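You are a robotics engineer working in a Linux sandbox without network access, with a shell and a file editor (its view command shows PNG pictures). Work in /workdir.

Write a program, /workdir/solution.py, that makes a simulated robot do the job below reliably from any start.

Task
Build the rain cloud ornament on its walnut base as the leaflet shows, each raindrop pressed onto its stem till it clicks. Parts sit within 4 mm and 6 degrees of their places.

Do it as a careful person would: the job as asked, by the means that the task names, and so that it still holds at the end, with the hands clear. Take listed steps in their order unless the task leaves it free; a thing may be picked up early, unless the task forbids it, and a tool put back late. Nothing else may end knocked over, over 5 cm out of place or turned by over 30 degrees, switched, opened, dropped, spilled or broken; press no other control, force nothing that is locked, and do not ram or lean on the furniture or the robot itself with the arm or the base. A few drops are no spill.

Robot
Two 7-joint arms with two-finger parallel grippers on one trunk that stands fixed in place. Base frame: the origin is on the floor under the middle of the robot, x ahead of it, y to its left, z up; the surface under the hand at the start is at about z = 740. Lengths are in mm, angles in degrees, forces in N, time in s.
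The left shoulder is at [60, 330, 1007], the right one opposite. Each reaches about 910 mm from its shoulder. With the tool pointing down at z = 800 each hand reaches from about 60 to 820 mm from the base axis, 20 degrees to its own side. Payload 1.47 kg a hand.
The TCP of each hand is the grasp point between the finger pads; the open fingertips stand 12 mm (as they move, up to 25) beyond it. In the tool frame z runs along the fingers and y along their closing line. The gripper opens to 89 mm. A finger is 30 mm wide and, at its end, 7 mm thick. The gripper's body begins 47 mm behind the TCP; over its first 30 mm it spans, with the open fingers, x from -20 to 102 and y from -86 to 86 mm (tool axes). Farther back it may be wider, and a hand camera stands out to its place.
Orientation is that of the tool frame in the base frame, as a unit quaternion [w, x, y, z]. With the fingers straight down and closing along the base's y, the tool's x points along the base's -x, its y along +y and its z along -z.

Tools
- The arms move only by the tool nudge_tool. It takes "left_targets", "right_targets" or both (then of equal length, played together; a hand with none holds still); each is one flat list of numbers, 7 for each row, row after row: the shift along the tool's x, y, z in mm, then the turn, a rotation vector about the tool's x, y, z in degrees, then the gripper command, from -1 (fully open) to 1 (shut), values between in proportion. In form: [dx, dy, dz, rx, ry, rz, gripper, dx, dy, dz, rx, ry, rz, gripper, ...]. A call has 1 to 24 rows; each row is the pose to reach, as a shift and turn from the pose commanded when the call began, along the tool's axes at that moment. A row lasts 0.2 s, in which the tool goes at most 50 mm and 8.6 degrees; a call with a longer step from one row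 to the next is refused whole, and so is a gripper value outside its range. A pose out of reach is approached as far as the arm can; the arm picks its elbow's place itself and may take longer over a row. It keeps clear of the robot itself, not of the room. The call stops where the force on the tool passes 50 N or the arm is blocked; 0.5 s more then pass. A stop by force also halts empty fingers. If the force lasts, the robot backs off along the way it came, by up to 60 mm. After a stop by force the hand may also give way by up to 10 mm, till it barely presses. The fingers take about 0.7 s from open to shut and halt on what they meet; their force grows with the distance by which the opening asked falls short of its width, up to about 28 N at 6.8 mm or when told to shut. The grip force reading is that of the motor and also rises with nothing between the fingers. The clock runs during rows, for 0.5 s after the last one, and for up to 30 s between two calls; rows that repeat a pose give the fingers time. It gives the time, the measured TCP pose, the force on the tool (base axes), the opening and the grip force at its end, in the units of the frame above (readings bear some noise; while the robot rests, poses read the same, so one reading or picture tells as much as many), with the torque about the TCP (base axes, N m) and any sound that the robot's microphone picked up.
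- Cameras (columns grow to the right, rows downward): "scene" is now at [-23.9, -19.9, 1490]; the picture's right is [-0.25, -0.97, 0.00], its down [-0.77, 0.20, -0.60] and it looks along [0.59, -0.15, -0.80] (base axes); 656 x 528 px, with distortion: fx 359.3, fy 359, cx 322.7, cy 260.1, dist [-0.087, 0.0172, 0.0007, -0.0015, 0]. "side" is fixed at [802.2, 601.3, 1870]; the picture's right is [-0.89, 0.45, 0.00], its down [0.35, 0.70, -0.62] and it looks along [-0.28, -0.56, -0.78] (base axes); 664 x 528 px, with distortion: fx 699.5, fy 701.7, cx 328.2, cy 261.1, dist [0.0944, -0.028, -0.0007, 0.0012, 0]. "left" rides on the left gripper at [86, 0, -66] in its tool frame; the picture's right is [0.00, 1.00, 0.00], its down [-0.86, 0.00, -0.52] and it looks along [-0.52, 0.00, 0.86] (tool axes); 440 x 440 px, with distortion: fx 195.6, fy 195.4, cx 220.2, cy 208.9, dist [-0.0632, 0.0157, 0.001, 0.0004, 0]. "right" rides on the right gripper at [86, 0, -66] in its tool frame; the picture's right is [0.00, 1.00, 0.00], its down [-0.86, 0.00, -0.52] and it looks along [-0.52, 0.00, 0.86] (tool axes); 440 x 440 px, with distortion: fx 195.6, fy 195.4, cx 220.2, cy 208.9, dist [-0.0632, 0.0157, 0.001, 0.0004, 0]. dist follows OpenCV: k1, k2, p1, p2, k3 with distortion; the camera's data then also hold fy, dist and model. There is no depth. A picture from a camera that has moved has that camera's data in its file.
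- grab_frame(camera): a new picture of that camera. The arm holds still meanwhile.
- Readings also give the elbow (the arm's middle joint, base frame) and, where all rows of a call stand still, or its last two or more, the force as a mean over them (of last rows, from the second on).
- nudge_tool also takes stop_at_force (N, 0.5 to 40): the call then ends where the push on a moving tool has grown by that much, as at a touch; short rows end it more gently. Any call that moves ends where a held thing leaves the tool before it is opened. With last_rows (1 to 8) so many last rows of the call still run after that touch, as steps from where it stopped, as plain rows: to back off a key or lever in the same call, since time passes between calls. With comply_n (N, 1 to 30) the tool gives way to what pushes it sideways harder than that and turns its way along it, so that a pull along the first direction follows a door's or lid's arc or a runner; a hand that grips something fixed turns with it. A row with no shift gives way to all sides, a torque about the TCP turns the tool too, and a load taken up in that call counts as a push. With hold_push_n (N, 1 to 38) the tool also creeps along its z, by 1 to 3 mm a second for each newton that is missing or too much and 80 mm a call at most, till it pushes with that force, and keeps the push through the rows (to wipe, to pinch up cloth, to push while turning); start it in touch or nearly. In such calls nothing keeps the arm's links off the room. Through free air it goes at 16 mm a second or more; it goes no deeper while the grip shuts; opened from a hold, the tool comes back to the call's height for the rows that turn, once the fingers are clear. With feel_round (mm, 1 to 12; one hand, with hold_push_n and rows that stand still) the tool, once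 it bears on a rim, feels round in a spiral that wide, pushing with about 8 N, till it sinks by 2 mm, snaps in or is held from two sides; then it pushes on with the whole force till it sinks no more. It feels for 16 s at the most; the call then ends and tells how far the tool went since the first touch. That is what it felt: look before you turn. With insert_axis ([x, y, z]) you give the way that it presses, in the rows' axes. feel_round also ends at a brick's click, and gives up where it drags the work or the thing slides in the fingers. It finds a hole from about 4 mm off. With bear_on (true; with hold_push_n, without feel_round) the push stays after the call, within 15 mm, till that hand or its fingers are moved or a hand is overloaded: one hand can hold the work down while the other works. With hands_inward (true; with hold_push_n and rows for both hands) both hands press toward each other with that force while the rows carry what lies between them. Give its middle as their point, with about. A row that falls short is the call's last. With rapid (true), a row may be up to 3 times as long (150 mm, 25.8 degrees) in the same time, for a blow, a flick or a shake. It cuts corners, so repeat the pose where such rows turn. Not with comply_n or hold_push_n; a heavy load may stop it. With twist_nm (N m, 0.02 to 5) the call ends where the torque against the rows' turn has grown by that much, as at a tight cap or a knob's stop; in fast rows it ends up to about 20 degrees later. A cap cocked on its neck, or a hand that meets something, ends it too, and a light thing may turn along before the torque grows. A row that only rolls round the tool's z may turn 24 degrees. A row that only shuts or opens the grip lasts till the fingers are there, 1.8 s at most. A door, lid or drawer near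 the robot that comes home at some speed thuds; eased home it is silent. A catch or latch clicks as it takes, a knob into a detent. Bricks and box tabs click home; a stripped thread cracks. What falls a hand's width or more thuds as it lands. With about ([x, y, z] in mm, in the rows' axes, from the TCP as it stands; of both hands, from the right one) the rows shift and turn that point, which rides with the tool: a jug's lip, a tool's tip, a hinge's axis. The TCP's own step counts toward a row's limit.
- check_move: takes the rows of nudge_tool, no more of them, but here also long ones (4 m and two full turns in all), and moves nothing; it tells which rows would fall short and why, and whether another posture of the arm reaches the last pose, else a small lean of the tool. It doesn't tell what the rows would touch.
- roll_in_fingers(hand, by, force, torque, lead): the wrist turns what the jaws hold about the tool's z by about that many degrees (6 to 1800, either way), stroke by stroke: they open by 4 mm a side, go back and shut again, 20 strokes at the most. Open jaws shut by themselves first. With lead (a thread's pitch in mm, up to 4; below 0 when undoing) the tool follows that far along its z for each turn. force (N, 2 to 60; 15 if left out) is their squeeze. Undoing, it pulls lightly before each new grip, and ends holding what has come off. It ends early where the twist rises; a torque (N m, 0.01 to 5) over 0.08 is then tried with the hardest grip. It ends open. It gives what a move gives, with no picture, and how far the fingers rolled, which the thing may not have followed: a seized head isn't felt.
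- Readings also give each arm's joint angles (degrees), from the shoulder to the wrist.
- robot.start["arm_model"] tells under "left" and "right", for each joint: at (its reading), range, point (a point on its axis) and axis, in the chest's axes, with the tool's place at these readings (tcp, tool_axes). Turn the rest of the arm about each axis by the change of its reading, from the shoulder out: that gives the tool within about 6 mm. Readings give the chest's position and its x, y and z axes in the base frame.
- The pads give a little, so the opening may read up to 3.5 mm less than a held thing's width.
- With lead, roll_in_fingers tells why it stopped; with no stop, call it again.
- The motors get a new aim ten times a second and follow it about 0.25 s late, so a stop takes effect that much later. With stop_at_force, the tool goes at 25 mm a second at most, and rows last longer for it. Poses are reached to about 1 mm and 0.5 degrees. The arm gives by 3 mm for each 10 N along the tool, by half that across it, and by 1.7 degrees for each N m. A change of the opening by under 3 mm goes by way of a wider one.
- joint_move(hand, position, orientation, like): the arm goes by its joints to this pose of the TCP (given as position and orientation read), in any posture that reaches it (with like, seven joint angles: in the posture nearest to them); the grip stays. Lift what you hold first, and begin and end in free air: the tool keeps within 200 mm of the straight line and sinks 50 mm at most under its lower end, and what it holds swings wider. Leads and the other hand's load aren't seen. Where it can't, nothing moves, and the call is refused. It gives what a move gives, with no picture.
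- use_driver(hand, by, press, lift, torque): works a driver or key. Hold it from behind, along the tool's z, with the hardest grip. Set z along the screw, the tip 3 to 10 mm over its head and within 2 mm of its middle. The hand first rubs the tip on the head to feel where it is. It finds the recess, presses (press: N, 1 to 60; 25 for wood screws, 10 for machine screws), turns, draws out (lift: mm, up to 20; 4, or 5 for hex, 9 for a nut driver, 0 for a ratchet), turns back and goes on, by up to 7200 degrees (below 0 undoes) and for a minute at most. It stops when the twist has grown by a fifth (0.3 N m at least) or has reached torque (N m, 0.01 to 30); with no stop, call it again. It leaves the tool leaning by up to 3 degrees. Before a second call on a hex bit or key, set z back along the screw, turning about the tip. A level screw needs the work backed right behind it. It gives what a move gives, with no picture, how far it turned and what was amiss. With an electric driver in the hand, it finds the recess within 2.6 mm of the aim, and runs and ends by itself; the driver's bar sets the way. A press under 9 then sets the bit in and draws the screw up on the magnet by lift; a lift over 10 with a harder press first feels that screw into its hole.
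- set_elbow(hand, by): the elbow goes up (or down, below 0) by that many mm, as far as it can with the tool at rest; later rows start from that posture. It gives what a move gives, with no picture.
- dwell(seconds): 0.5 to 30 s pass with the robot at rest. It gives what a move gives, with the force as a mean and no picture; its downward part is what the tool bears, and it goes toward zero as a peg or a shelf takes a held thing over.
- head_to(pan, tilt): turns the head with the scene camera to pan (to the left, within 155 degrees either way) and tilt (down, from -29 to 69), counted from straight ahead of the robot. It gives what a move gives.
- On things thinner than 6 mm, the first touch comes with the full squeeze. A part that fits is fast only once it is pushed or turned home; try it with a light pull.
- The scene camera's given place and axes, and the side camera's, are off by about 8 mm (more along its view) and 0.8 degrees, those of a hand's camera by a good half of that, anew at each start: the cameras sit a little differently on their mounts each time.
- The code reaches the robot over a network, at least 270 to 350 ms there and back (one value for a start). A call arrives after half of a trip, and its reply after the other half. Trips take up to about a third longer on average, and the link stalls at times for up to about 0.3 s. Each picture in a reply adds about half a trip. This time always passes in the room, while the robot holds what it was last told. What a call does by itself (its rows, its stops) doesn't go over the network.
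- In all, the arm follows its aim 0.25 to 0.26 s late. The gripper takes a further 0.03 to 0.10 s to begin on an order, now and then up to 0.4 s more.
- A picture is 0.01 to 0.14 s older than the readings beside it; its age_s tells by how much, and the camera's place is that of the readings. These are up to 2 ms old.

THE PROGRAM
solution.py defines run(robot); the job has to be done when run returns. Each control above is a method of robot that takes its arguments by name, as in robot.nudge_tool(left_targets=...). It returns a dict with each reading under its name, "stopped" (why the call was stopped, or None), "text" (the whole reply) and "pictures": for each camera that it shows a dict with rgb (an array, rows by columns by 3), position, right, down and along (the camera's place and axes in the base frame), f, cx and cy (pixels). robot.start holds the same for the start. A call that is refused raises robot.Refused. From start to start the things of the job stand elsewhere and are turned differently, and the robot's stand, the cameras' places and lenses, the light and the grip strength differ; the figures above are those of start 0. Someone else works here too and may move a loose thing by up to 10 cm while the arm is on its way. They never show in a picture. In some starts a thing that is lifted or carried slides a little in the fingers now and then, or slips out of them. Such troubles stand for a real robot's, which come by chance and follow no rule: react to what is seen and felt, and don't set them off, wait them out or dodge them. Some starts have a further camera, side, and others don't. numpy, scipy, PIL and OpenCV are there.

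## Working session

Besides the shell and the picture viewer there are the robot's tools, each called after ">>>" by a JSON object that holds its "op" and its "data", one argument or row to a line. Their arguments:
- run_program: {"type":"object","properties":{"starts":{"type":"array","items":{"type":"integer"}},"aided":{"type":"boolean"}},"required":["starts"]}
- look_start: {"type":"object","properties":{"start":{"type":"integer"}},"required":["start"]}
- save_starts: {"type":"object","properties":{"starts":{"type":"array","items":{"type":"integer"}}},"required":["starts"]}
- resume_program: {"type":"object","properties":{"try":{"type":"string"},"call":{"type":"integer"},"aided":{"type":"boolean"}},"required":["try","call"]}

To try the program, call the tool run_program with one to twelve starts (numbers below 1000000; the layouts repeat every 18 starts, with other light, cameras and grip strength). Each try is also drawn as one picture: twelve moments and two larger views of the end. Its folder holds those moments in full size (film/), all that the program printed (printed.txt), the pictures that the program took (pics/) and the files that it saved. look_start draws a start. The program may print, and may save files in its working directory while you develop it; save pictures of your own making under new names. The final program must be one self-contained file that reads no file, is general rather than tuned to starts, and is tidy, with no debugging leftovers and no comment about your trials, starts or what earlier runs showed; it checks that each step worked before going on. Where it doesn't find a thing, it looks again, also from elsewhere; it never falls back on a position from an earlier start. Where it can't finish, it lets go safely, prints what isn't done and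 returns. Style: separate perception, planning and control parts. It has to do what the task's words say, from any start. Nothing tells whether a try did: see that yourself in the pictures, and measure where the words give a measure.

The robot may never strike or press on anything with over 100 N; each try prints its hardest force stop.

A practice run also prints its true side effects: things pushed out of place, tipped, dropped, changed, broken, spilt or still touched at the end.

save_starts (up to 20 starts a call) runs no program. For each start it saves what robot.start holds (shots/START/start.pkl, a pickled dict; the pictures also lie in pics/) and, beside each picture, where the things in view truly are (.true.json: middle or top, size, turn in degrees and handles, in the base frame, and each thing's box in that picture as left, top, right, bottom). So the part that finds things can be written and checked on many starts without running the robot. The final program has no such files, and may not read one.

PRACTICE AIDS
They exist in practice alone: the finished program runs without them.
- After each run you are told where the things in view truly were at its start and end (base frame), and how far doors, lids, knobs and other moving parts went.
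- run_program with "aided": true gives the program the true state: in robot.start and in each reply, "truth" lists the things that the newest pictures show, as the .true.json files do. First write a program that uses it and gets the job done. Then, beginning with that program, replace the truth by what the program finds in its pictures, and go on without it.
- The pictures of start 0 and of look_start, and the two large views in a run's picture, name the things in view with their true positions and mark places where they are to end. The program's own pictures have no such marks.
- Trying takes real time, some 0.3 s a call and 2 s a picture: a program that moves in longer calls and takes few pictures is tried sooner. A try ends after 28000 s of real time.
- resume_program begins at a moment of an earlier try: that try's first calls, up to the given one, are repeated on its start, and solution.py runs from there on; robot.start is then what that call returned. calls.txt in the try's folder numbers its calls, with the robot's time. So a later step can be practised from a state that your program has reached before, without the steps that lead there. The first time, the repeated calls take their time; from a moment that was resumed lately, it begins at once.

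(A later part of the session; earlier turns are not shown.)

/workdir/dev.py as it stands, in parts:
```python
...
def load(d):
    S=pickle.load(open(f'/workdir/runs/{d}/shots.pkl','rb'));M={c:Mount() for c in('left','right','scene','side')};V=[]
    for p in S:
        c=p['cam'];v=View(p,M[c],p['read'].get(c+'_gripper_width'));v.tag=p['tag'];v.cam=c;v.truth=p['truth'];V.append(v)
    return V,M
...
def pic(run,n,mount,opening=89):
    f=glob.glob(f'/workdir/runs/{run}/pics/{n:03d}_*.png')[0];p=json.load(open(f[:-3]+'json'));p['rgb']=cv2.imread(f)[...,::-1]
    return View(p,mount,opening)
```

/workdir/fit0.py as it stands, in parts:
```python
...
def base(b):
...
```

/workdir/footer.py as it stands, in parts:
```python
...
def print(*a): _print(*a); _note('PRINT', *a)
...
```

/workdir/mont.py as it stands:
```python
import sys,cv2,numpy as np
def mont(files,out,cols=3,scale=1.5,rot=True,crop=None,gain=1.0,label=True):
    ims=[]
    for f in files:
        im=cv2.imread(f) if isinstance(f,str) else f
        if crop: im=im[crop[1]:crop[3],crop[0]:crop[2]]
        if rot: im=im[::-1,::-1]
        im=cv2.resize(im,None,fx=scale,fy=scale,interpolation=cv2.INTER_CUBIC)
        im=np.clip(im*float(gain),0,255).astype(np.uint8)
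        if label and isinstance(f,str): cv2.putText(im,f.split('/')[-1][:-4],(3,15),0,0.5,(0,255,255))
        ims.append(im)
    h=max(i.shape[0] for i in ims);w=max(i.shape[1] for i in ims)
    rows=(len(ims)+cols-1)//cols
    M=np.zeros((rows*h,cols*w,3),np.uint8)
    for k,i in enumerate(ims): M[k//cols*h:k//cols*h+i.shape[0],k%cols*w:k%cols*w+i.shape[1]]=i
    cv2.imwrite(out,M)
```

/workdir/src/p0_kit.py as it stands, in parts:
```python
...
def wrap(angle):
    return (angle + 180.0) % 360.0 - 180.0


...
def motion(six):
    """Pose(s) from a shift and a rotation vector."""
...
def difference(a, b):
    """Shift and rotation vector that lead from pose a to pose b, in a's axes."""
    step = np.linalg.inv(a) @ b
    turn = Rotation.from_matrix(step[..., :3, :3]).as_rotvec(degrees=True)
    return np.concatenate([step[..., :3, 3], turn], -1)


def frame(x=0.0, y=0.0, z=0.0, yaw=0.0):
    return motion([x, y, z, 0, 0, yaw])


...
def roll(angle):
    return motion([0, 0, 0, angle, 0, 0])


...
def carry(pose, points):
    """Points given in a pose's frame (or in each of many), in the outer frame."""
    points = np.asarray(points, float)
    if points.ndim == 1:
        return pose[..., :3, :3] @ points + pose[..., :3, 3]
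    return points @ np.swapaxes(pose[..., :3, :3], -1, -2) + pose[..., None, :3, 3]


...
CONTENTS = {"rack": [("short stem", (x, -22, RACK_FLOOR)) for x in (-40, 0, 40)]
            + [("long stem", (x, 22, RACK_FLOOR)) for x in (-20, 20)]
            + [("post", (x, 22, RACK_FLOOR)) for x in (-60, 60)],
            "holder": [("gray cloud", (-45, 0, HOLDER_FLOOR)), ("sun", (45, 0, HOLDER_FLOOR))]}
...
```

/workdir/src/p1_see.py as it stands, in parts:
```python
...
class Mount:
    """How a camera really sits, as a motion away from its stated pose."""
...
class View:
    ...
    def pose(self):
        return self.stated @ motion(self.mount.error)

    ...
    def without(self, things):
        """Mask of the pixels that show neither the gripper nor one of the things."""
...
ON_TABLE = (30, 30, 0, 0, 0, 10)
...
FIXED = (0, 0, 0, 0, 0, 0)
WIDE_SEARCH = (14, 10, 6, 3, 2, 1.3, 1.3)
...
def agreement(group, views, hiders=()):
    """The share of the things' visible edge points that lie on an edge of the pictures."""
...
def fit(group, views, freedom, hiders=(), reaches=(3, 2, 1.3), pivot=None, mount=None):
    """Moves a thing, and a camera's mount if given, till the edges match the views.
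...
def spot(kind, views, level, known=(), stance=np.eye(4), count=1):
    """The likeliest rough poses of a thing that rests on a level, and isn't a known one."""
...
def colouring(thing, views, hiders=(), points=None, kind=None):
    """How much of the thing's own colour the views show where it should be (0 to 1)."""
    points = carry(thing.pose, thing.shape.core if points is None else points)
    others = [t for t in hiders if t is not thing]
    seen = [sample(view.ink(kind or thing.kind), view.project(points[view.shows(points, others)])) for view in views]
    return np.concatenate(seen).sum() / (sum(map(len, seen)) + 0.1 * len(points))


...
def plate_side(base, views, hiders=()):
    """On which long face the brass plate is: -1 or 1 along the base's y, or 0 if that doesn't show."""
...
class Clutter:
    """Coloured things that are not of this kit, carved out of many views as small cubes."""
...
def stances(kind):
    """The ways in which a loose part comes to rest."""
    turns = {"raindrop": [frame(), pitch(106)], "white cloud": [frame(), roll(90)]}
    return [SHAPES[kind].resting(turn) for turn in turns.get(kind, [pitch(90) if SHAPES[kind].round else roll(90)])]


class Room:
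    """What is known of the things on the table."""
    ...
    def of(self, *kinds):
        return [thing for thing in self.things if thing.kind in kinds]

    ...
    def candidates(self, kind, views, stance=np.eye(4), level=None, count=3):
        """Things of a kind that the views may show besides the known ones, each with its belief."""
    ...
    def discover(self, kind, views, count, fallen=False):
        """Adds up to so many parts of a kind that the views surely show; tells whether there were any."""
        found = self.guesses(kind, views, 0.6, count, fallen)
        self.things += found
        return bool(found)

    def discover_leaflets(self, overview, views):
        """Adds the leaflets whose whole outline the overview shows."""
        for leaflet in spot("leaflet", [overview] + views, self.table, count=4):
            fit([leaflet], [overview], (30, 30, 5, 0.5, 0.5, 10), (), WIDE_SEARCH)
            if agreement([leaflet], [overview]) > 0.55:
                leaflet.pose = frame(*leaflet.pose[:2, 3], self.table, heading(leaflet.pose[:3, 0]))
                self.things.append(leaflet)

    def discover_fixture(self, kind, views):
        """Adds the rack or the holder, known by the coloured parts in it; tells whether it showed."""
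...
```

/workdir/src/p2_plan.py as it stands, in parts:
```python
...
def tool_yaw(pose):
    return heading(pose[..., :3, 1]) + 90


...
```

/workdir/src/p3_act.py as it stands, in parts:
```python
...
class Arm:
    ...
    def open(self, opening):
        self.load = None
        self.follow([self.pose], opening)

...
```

```bash
cd /workdir && cat > t9.py <<'EOF'
from dev import *
np.set_printoptions(precision=1)
def rp(r,s='right'):
    p=frame(*r[s+'_position']);p[:3,:3]=Rotation.from_quat(np.roll(r[s+'_orientation'],-1)).as_matrix();return p
for s in (15,3,14):
    st,L=pickle.load(open(f'runs/010_start{s}/log.pkl','rb'));cmd=rp(st);E=[]
    for n,k,r in L:
        if n=='joint_move' and k['hand']=='right':
            cmd=rp({'right_position':k['position'],'right_orientation':k['orientation']})
        elif n=='nudge_tool' and 'right_targets' in k: cmd=cmd@motion(k['right_targets'][-7:-1])
        else: continue
        p=rp(r);E.append(np.r_[p[:3,3]-cmd[:3,3],cmd[:3,:3]@difference(cmd,p)[3:]])
    E=np.array(E);print(s,' '.join(str(e[:3]) for e in E[:13]));np.set_printoptions(precision=2);print('  mean',E[13:].mean(0),'std B',E[13:61].std(0),'std CD',E[61:].std(0));np.set_printoptions(precision=1)
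print({k:v for k,v in L[10][2].items() if not k.startswith(('left','chest'))})
EOF
python t9.py
```

```text
15 [ 1.  -2.4  0.6] [ 0.2 -0.3 -0.2] [ 2.6  2.  -1.9] [ 2.2  0.5 -1.3] [ 0.7  2.1 -1.4] [ 0.7  2.  -1.4] [ 0.2  0.6 -0.7] [-0.5 -2.  -2.2] [-0.2 -1.3  0. ] [-1.2 -1.2  0.6] [-1.2 -1.3  0.8] [-0.2 -0.3 -0.4] [-0.2 -0.7  0.5]
  mean [ 0.   -0.12  0.12 -0.1  -0.23  0.12] std B [0.5  0.42 0.22 0.01 0.05 0.06] std CD [0.71 0.57 0.64 0.01 0.05 0.06]
3 [-0.4 -0.5 -0.1] [-0.2  0.6  0.3] [-0.4  0.7 -0.7] [-1.3 -0.1 -0. ] [0.4 0.  0.3] [0.2 0.  0.5] [-0.2  0.9 -0.2] [ 0.9  1.7 -0.8] [ 0.8  1.  -0. ] [ 0.6 -0.3  0.2] [ 0.5 -0.2  0.3] [ 0.6  0.2 -0.1] [0.5 0.4 0.2]
  mean [-0.18 -0.07  0.06  0.05  0.02 -0.04] std B [0.47 0.46 0.46 0.06 0.05 0.  ] std CD [0.54 0.49 0.5  0.06 0.05 0.  ]
14 [-0.4 -1.5  0.7] [-0.2 -0.1  0.4] [-0.5  0.1  1. ] [-0.3 -0.2  0.6] [-0.1  0.2  0.3] [-0.2  0.2  0.5] [-0.2 -1.4 -0.1] [0.4 1.  0.5] [-0.   0.7 -0.9] [-0.1 -0.3 -0.6] [-0.3 -0.2 -0.5] [-0.2  1.7 -1.2] [-1.9  1.7 -0.3]
  mean [-0.11 -0.12 -0.   -0.12  0.05 -0.05] std B [0.73 0.61 0.47 0.03 0.02 0.  ] std CD [0.72 0.73 0.69 0.05 0.04 0.  ]
{'stopped': None, 'time_s': 20.4, 'right_position': [585.4, -139.5, 990.7], 'right_orientation': [-0.006, 0.989, 0.129, 0.065], 'right_contact_force': [0.3, 0.3, -0.7], 'right_moment': [-0.02, 0.0, 0.01], 'right_gripper_width': 0.0, 'right_grip_force': 22.6, 'right_joint angles': [21.3, 10.6, -1.1, 101.9, -0.9, 60.1, 5.8], 'right_elbow': [159.4, -292.9, 1286.3], "right joints allow a turn about the tool's z of": [170.0, -180.0], 'head pan, tilt': [-18.8, 53.1], 'truth': [{'name': 'walnut base', 'centre': [570.0, -223.0, 753.0], 'size': [280.0, 96.0, 26.0], 'yaw': -89.0, 'tilt': 0, 'foot_top_z': [740.0, 766.0]}, {'name': 'brass post', 'centre': [642.0, 60.0, 832.0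], 'size': [10.0, 10.0, 175.0], 'yaw': -90.0, 'tilt': 0, 'foot_top_z': [745.0, 920.0]}, {'name': 'brass post', 'centre': [642.0, -60.0, 832.0], 'size': [10.0, 10.0, 175.0], 'yaw': -90.0, 'tilt': 0, 'foot_top_z': [745.0, 920.0]}, {'name': 'short stem', 'centre': [598.0, 40.0, 775.0], 'size': [8.0, 8.0, 60.0], 'yaw': -90.0, 'tilt': 0, 'foot_top_z': [745.0, 805.0]}, {'name': 'long stem', 'centre': [642.0, 20.0, 795.0], 'size': [8.0, 8.0, 100.0], 'yaw': -90.0, 'tilt': 0, 'foot_top_z': [745.0, 845.0]}, {'name': 'short stem', 'centre': [598.0, 0.0, 775.0], 'size': [8.0, 8.0, 60.0], 'yaw': -90.0, 'tilt': 0, 'foot_top_z': [745.0, 805.0]}, {'name': 'long stem', 'centre': [642.0, -20.0, 795.0], 'size': [8.0, 8.0, 100.0], 'yaw': -90.0, 'tilt': 0, 'foot_top_z': [745.0, 845.0]}, {'name': 'short stem', 'centre': [598.0, -40.0, 775.0], 'size': [8.0, 8.0, 60.0], 'yaw': -90.0, 'tilt': 0, 'foot_top_z': [745.0, 805.0]}, {'name': 'white cloud', 'centre': [678.0, -417.0, 793.0], 'size': [276.0, 24.0, 106.0], 'yaw': -90.0, 'tilt': 0, 'foot_top_z': [740.0, 846.0]}, {'name': 'small gray cloud', 'centre': [540.0, -460.0, 779.0], 'size': [62.0, 10.0, 66.0], 'yaw': -90.0, 'tilt': 0, 'foot_top_z': [746.0, 812.0]}, {'name': 'sun', 'centre': [540.0, -550.0, 790.0], 'size': [57.0, 10.0, 88.0], 'yaw': -90.0, 'tilt': 0, 'foot_top_z': [746.0, 834.0]}, {'name': 'raindrop', 'centre': [515.0, 135.0, 758.0], 'size': [24.0, 24.0, 35.0], 'yaw': 175.0, 'tilt': 0, 'foot_top_z': [740.0, 775.0]}, {'name': 'raindrop', 'centre': [365.0, -8.0, 758.0], 'size': [24.0, 24.0, 35.0], 'yaw': -49.0, 'tilt': 0, 'foot_top_z': [740.0, 775.0]}, {'name': 'raindrop', 'centre': [452.0, -38.0, 758.0], 'size': [24.0, 24.0, 35.0], 'yaw': 21.0, 'tilt': 0, 'foot_top_z': [740.0, 775.0]}, {'name': 'raindrop', 'centre': [406.0, -177.0, 758.0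], 'size': [24.0, 24.0, 35.0], 'yaw': -158.0, 'tilt': 0, 'foot_top_z': [740.0, 775.0]}, {'name': 'raindrop', 'centre': [504.0, 52.0, 758.0], 'size': [24.0, 24.0, 35.0], 'yaw': 150.0, 'tilt': 0, 'foot_top_z': [740.0, 775.0]}]}
```

```bash
cd /workdir && ls runs/009_start13/film runs/009_start13/pics | grep png | tr '\n' ' '; tail -22 runs/009_start13/calls.txt | tr '\n' ';'; python -c "
from mont import mont
import glob
f=sorted(glob.glob('runs/009_start13/film/*.png'))[-3:]
mont(f,'pics/m.png',3,0.8,rot=False)
"; cat runs/009_start13/printed.txt | cut -c1-400 | sed -n 2,4p
```

```text
00_0s.png 01_17s.png 02_28s.png 03_49s.png 04_70s.png 05_98s.png 06_111s.png 07_135s.png 08_159s.png 09_191s.png 10_215s.png 11_246s.png 000_left.png 000_right.png 000_scene.png 000_side.png 006_left.png 009_left.png 012_scene.png 014_right.png 017_right.png 020_right.png 022_right.png 025_right.png 028_right.png 034_left.png 038_left.png 041_left.png 043_left.png 050_right.png 056_right.png 067_right.png 074_right.png 078_right.png 087_right.png 090_right.png 098_right.png 101_right.png 110_right.png 114_left.png 117_left.png 119_left.png 121_left.png 124_left.png 93 191.5 s grab_frame;94 195.6 s nudge_tool;95 195.9 s grab_frame;96 199.5 s nudge_tool;97 199.8 s grab_frame;98 203.8 s nudge_tool;99 204.1 s grab_frame;100 212.0 s nudge_tool;101 214.7 s nudge_tool;102 216.9 s dwell;103 218.2 s nudge_tool;104 219.6 s nudge_tool;105 222.8 s nudge_tool;106 225.1 s dwell;107 227.4 s nudge_tool;108 228.8 s nudge_tool;109 232.1 s nudge_tool;110 234.4 s dwell;111 236.9 s nudge_tool;112 238.3 s nudge_tool;113 243.6 s nudge_tool;114 245.7 s nudge_tool;short stem at +72 mm: the left arm fell short: stopped in row 9 (left hand): the force on the tool passed its limit at 50 N (the readings are from after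 the stop); the commanded pose is now the measured one
short stem at +72 mm: the left arm fell short: out of reach
short stem at +72 mm: the left arm fell short: stopped in row 2 (left hand): the force on the tool passed its limit at 50 N (the readings are from after the stop); the commanded pose is now the measured one
```

View /workdir/pics/m.png

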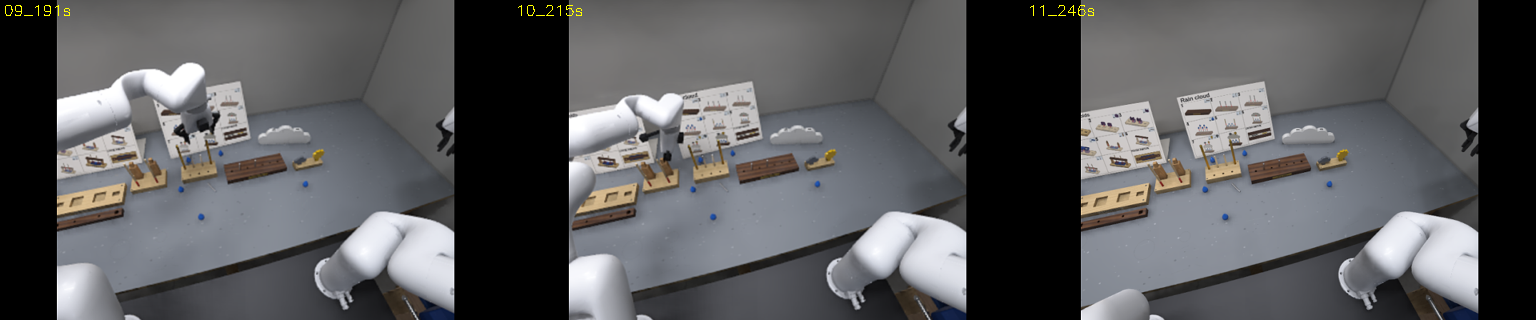

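```bash
cd /workdir && python -c "
from dev import *
d='runs/009_start13/pics/'
ims=[d+'%03d_left.png'%i for i in (114,117,119,121,124)]
im=cv2.imread('runs/009_start13/film/10_215s.png');print(im.shape)
ims.append(cv2.resize(im[90:270,100:280],(440,440),interpolation=cv2.INTER_CUBIC))
mont(ims,'pics/m.png',3,1.2,rot=False,gain=1.2)
for i in (114,117,119,121,124):
    t=pic('009_start13',i,Mount()).tool;print(i,t[:3,3],wrap(tool_yaw(t)),t[2,0])
import collections
C=collections.Counter()
for s in (0,1,3):
    L=pickle.load(open(f'runs/007_start{s}/log.pkl','rb'));print(type(L),str(L[5] if isinstance(L,list) else L)[:200]);break
"; grep -ho "stopped in[^{]*" runs/00[3-7]*/printed.txt | sed 's/[0-9.]\+/N/g' | sort | uniq -c | cut -c1-330
```

```text
(400, 640, 3)
114 [589.72 -37.75 986.29] -95.62282260668474 -0.004448363499900275
117 [596.04   7.91 990.05] 19.122751376758742 0.21111255923692107
119 [645.88 271.47 957.38] 65.99922877960506 -0.21154916234042445
121 [649.66 183.57 970.84] -13.934910918391239 0.0018890112439508661
124 [634.5  144.31 915.44] -64.10468572624197 -0.2101426647928207
<class 'list'> ('joint_move', '', {'stopped': None, 'time_s': 13.8, 'left_position': [450.2, 149.5, 1100.0], 'left_orientation': [0.021, 0.977, -0.171, 0.128], 'left_contact_force': [0.3, 0.8, -0.3], 'left_moment': 
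      1 stopped in row N (right hand): it sank and bears again, or is held from two sides; the commanded pose is now the measured one 
      6 stopped in row N (right hand): the force on the tool changed by as much as was asked; the commanded pose now lies on the row's line, as far along as the tool got 
      4 stopped in row N (right hand): the force on the tool passed its limit at N N (the readings are from after the stop); the commanded pose is now the measured one 
```

View /workdir/pics/m.png

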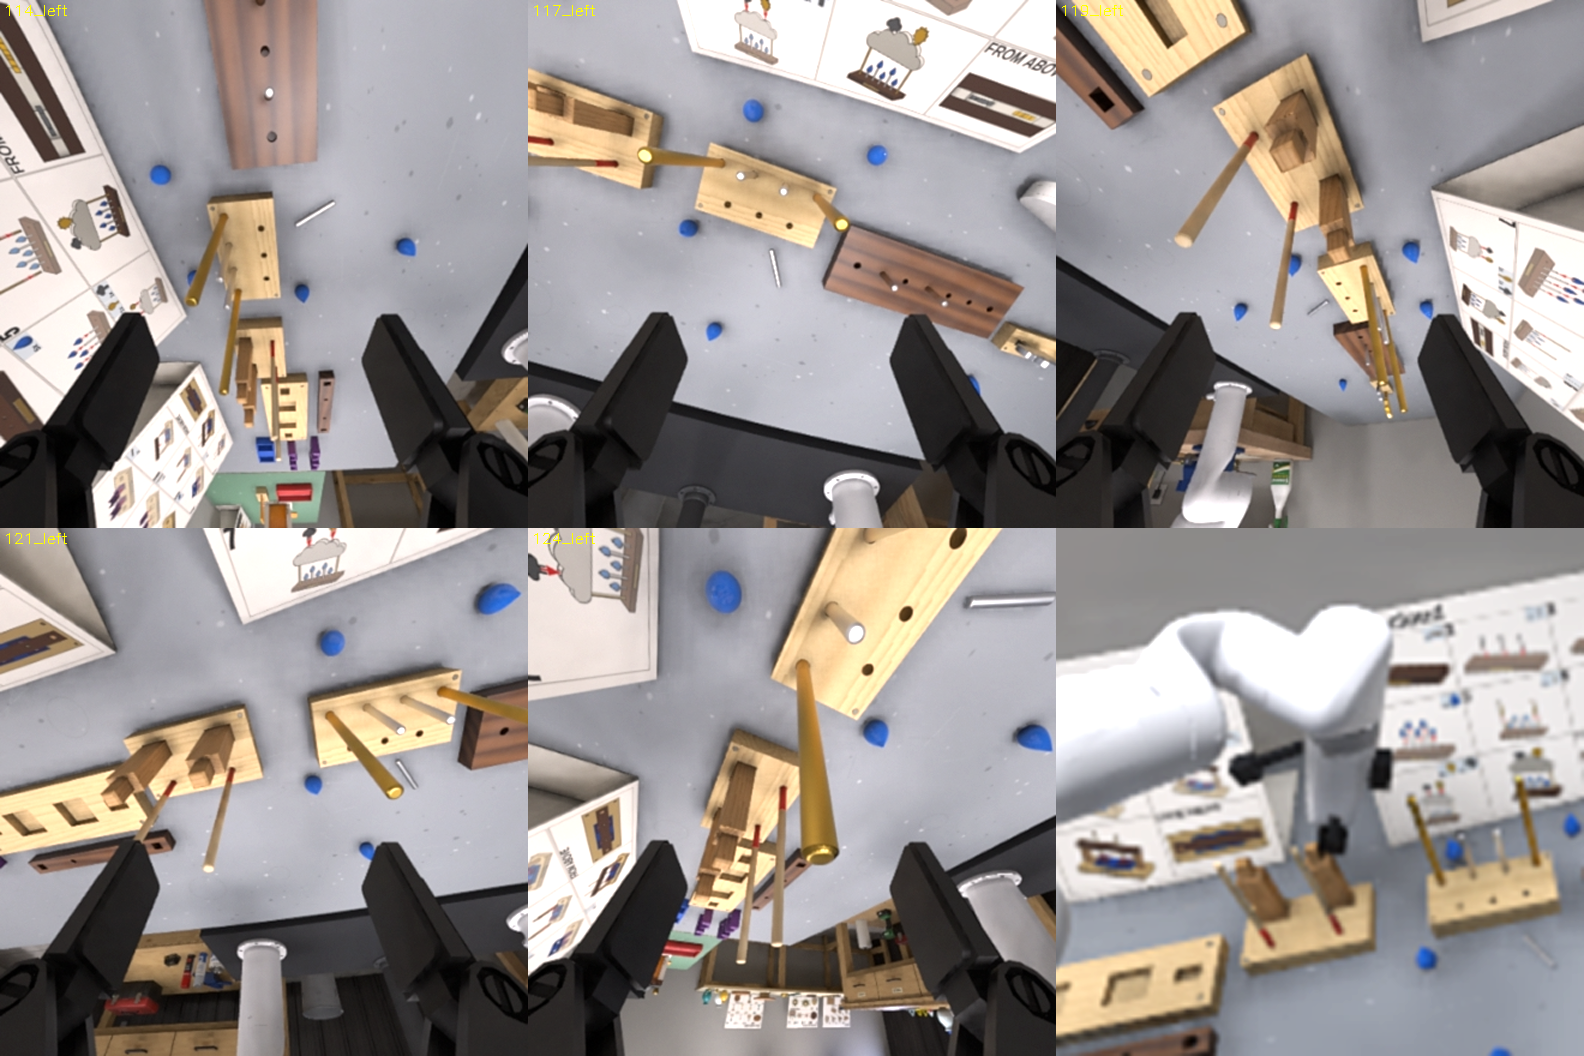

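```bash
cd /workdir && cat >> dev.py <<'EOF'
def piclist(run): return [(int(f.split('/')[-1][:3]),f.split('_')[-1][:-4]) for f in sorted(glob.glob(f'/workdir/runs/{run}/pics/*.png')) if not f.split('/')[-1].startswith('000')]
def survey(run):
    P=piclist(run);M={c:Mount() for c in('left','right','scene')}
    k=next(i for i in range(4,len(P)) if P[i-1][1]=='left' and P[i][1]=='right')
    V={c:[pic(run,n,M[c],None if c=='scene' else 89) for n,cc in P[:k] if cc==c] for c in M}
    own,other,ov=V['right'],V['left'],V['scene'][0];room=Room();first=other[:2]+own[:2]
    room.discover_leaflets(ov,first);base=spot('base',first,740,room.things)[0]
    fit([base], own, (30, 30, 3, 0, 0, 10), (), WIDE_SEARCH, mount=M['right']);room.table=base.pose[2,3];room.things.append(base)
    for kind in CONTENTS: room.discover_fixture(kind,own)
    base.pose=base.pose@frame(yaw=90+90*plate_side(base,own,room.things))
    fit(room.of("base", "rack", "post"), other, FIXED, room.things, WIDE_SEARCH, mount=M['left']);views=own+other
    for l in room.of('leaflet'): fit([l], views, ON_TABLE, room.things, WIDE_SEARCH)
    room.discover("white cloud", views, 1);room.discover("raindrop", views, 5)
    room.clutter = Clutter(views + [ov], room.things, room.table)
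    return room,M,views,ov
def plan_img(room,s=0.6):
    im=np.full((int(850*s),int(1400*s),3),60,np.uint8);P=lambda p:np.int32(np.c_[(700-p[:,1])*s,(1000-p[:,0])*s])
    c=room.clutter.cubes.data
    for p,z in zip(P(c),c[:,-1]): cv2.rectangle(im,tuple(p-3),tuple(p+3),(0,int(np.clip(z-740,0,255)),200),-1)
    for t in room.things: cv2.polylines(im,[cv2.convexHull(P(carry(t.pose,t.shape.corners)))],True,(255,255,255))
    return im
EOF
cat > t9.py <<'EOF'
from dev import *
ims=[]
for s in (13,0,3,7,10,15):
    room,M,views,ov=survey(f'009_start{s}');ims.append(plan_img(room,.4));print(s,room.clutter.cubes.data[:,2].max(),len(room.things))
    if s==13:
        V=[pic('009_start13',n,M['left']) for n in (114,117)]
        for t in room.of('short stem'): room.things.remove(t)
        for b,t in room.candidates('short stem',V,stances('short stem')[0],count=4): print(round(b,2),t.middle,agreement([t],V,room.things),colouring(t,V,room.things))
        ink=[np.uint8(255*v.ink('short stem')*v.without([t for t in room.things if t.kind!='base']))[...,None].repeat(3,2) for v in V]
mont(ims+ink,'pics/m.png',3,1,rot=False)
EOF
python t9.py
```

```text
13 935.3569440401296 20
0.71 [ 628.21 -305.37  744.36] 0.8833333333333333 0.8568893
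0.83 [529.14   3.21 744.36] 0.8333333333333334 0.88575375
0.86 [611.8  192.83 744.36] 0.8571428571428571 0.9375
0.49 [674.16 243.72 744.36] 0.5586206896551724 0.9090833
0 925.3367571639625 20
3 925.6048489729783 20
7 955.390673503662 20
10 965.4848350323888 20
15 935.4870585358195 20
```

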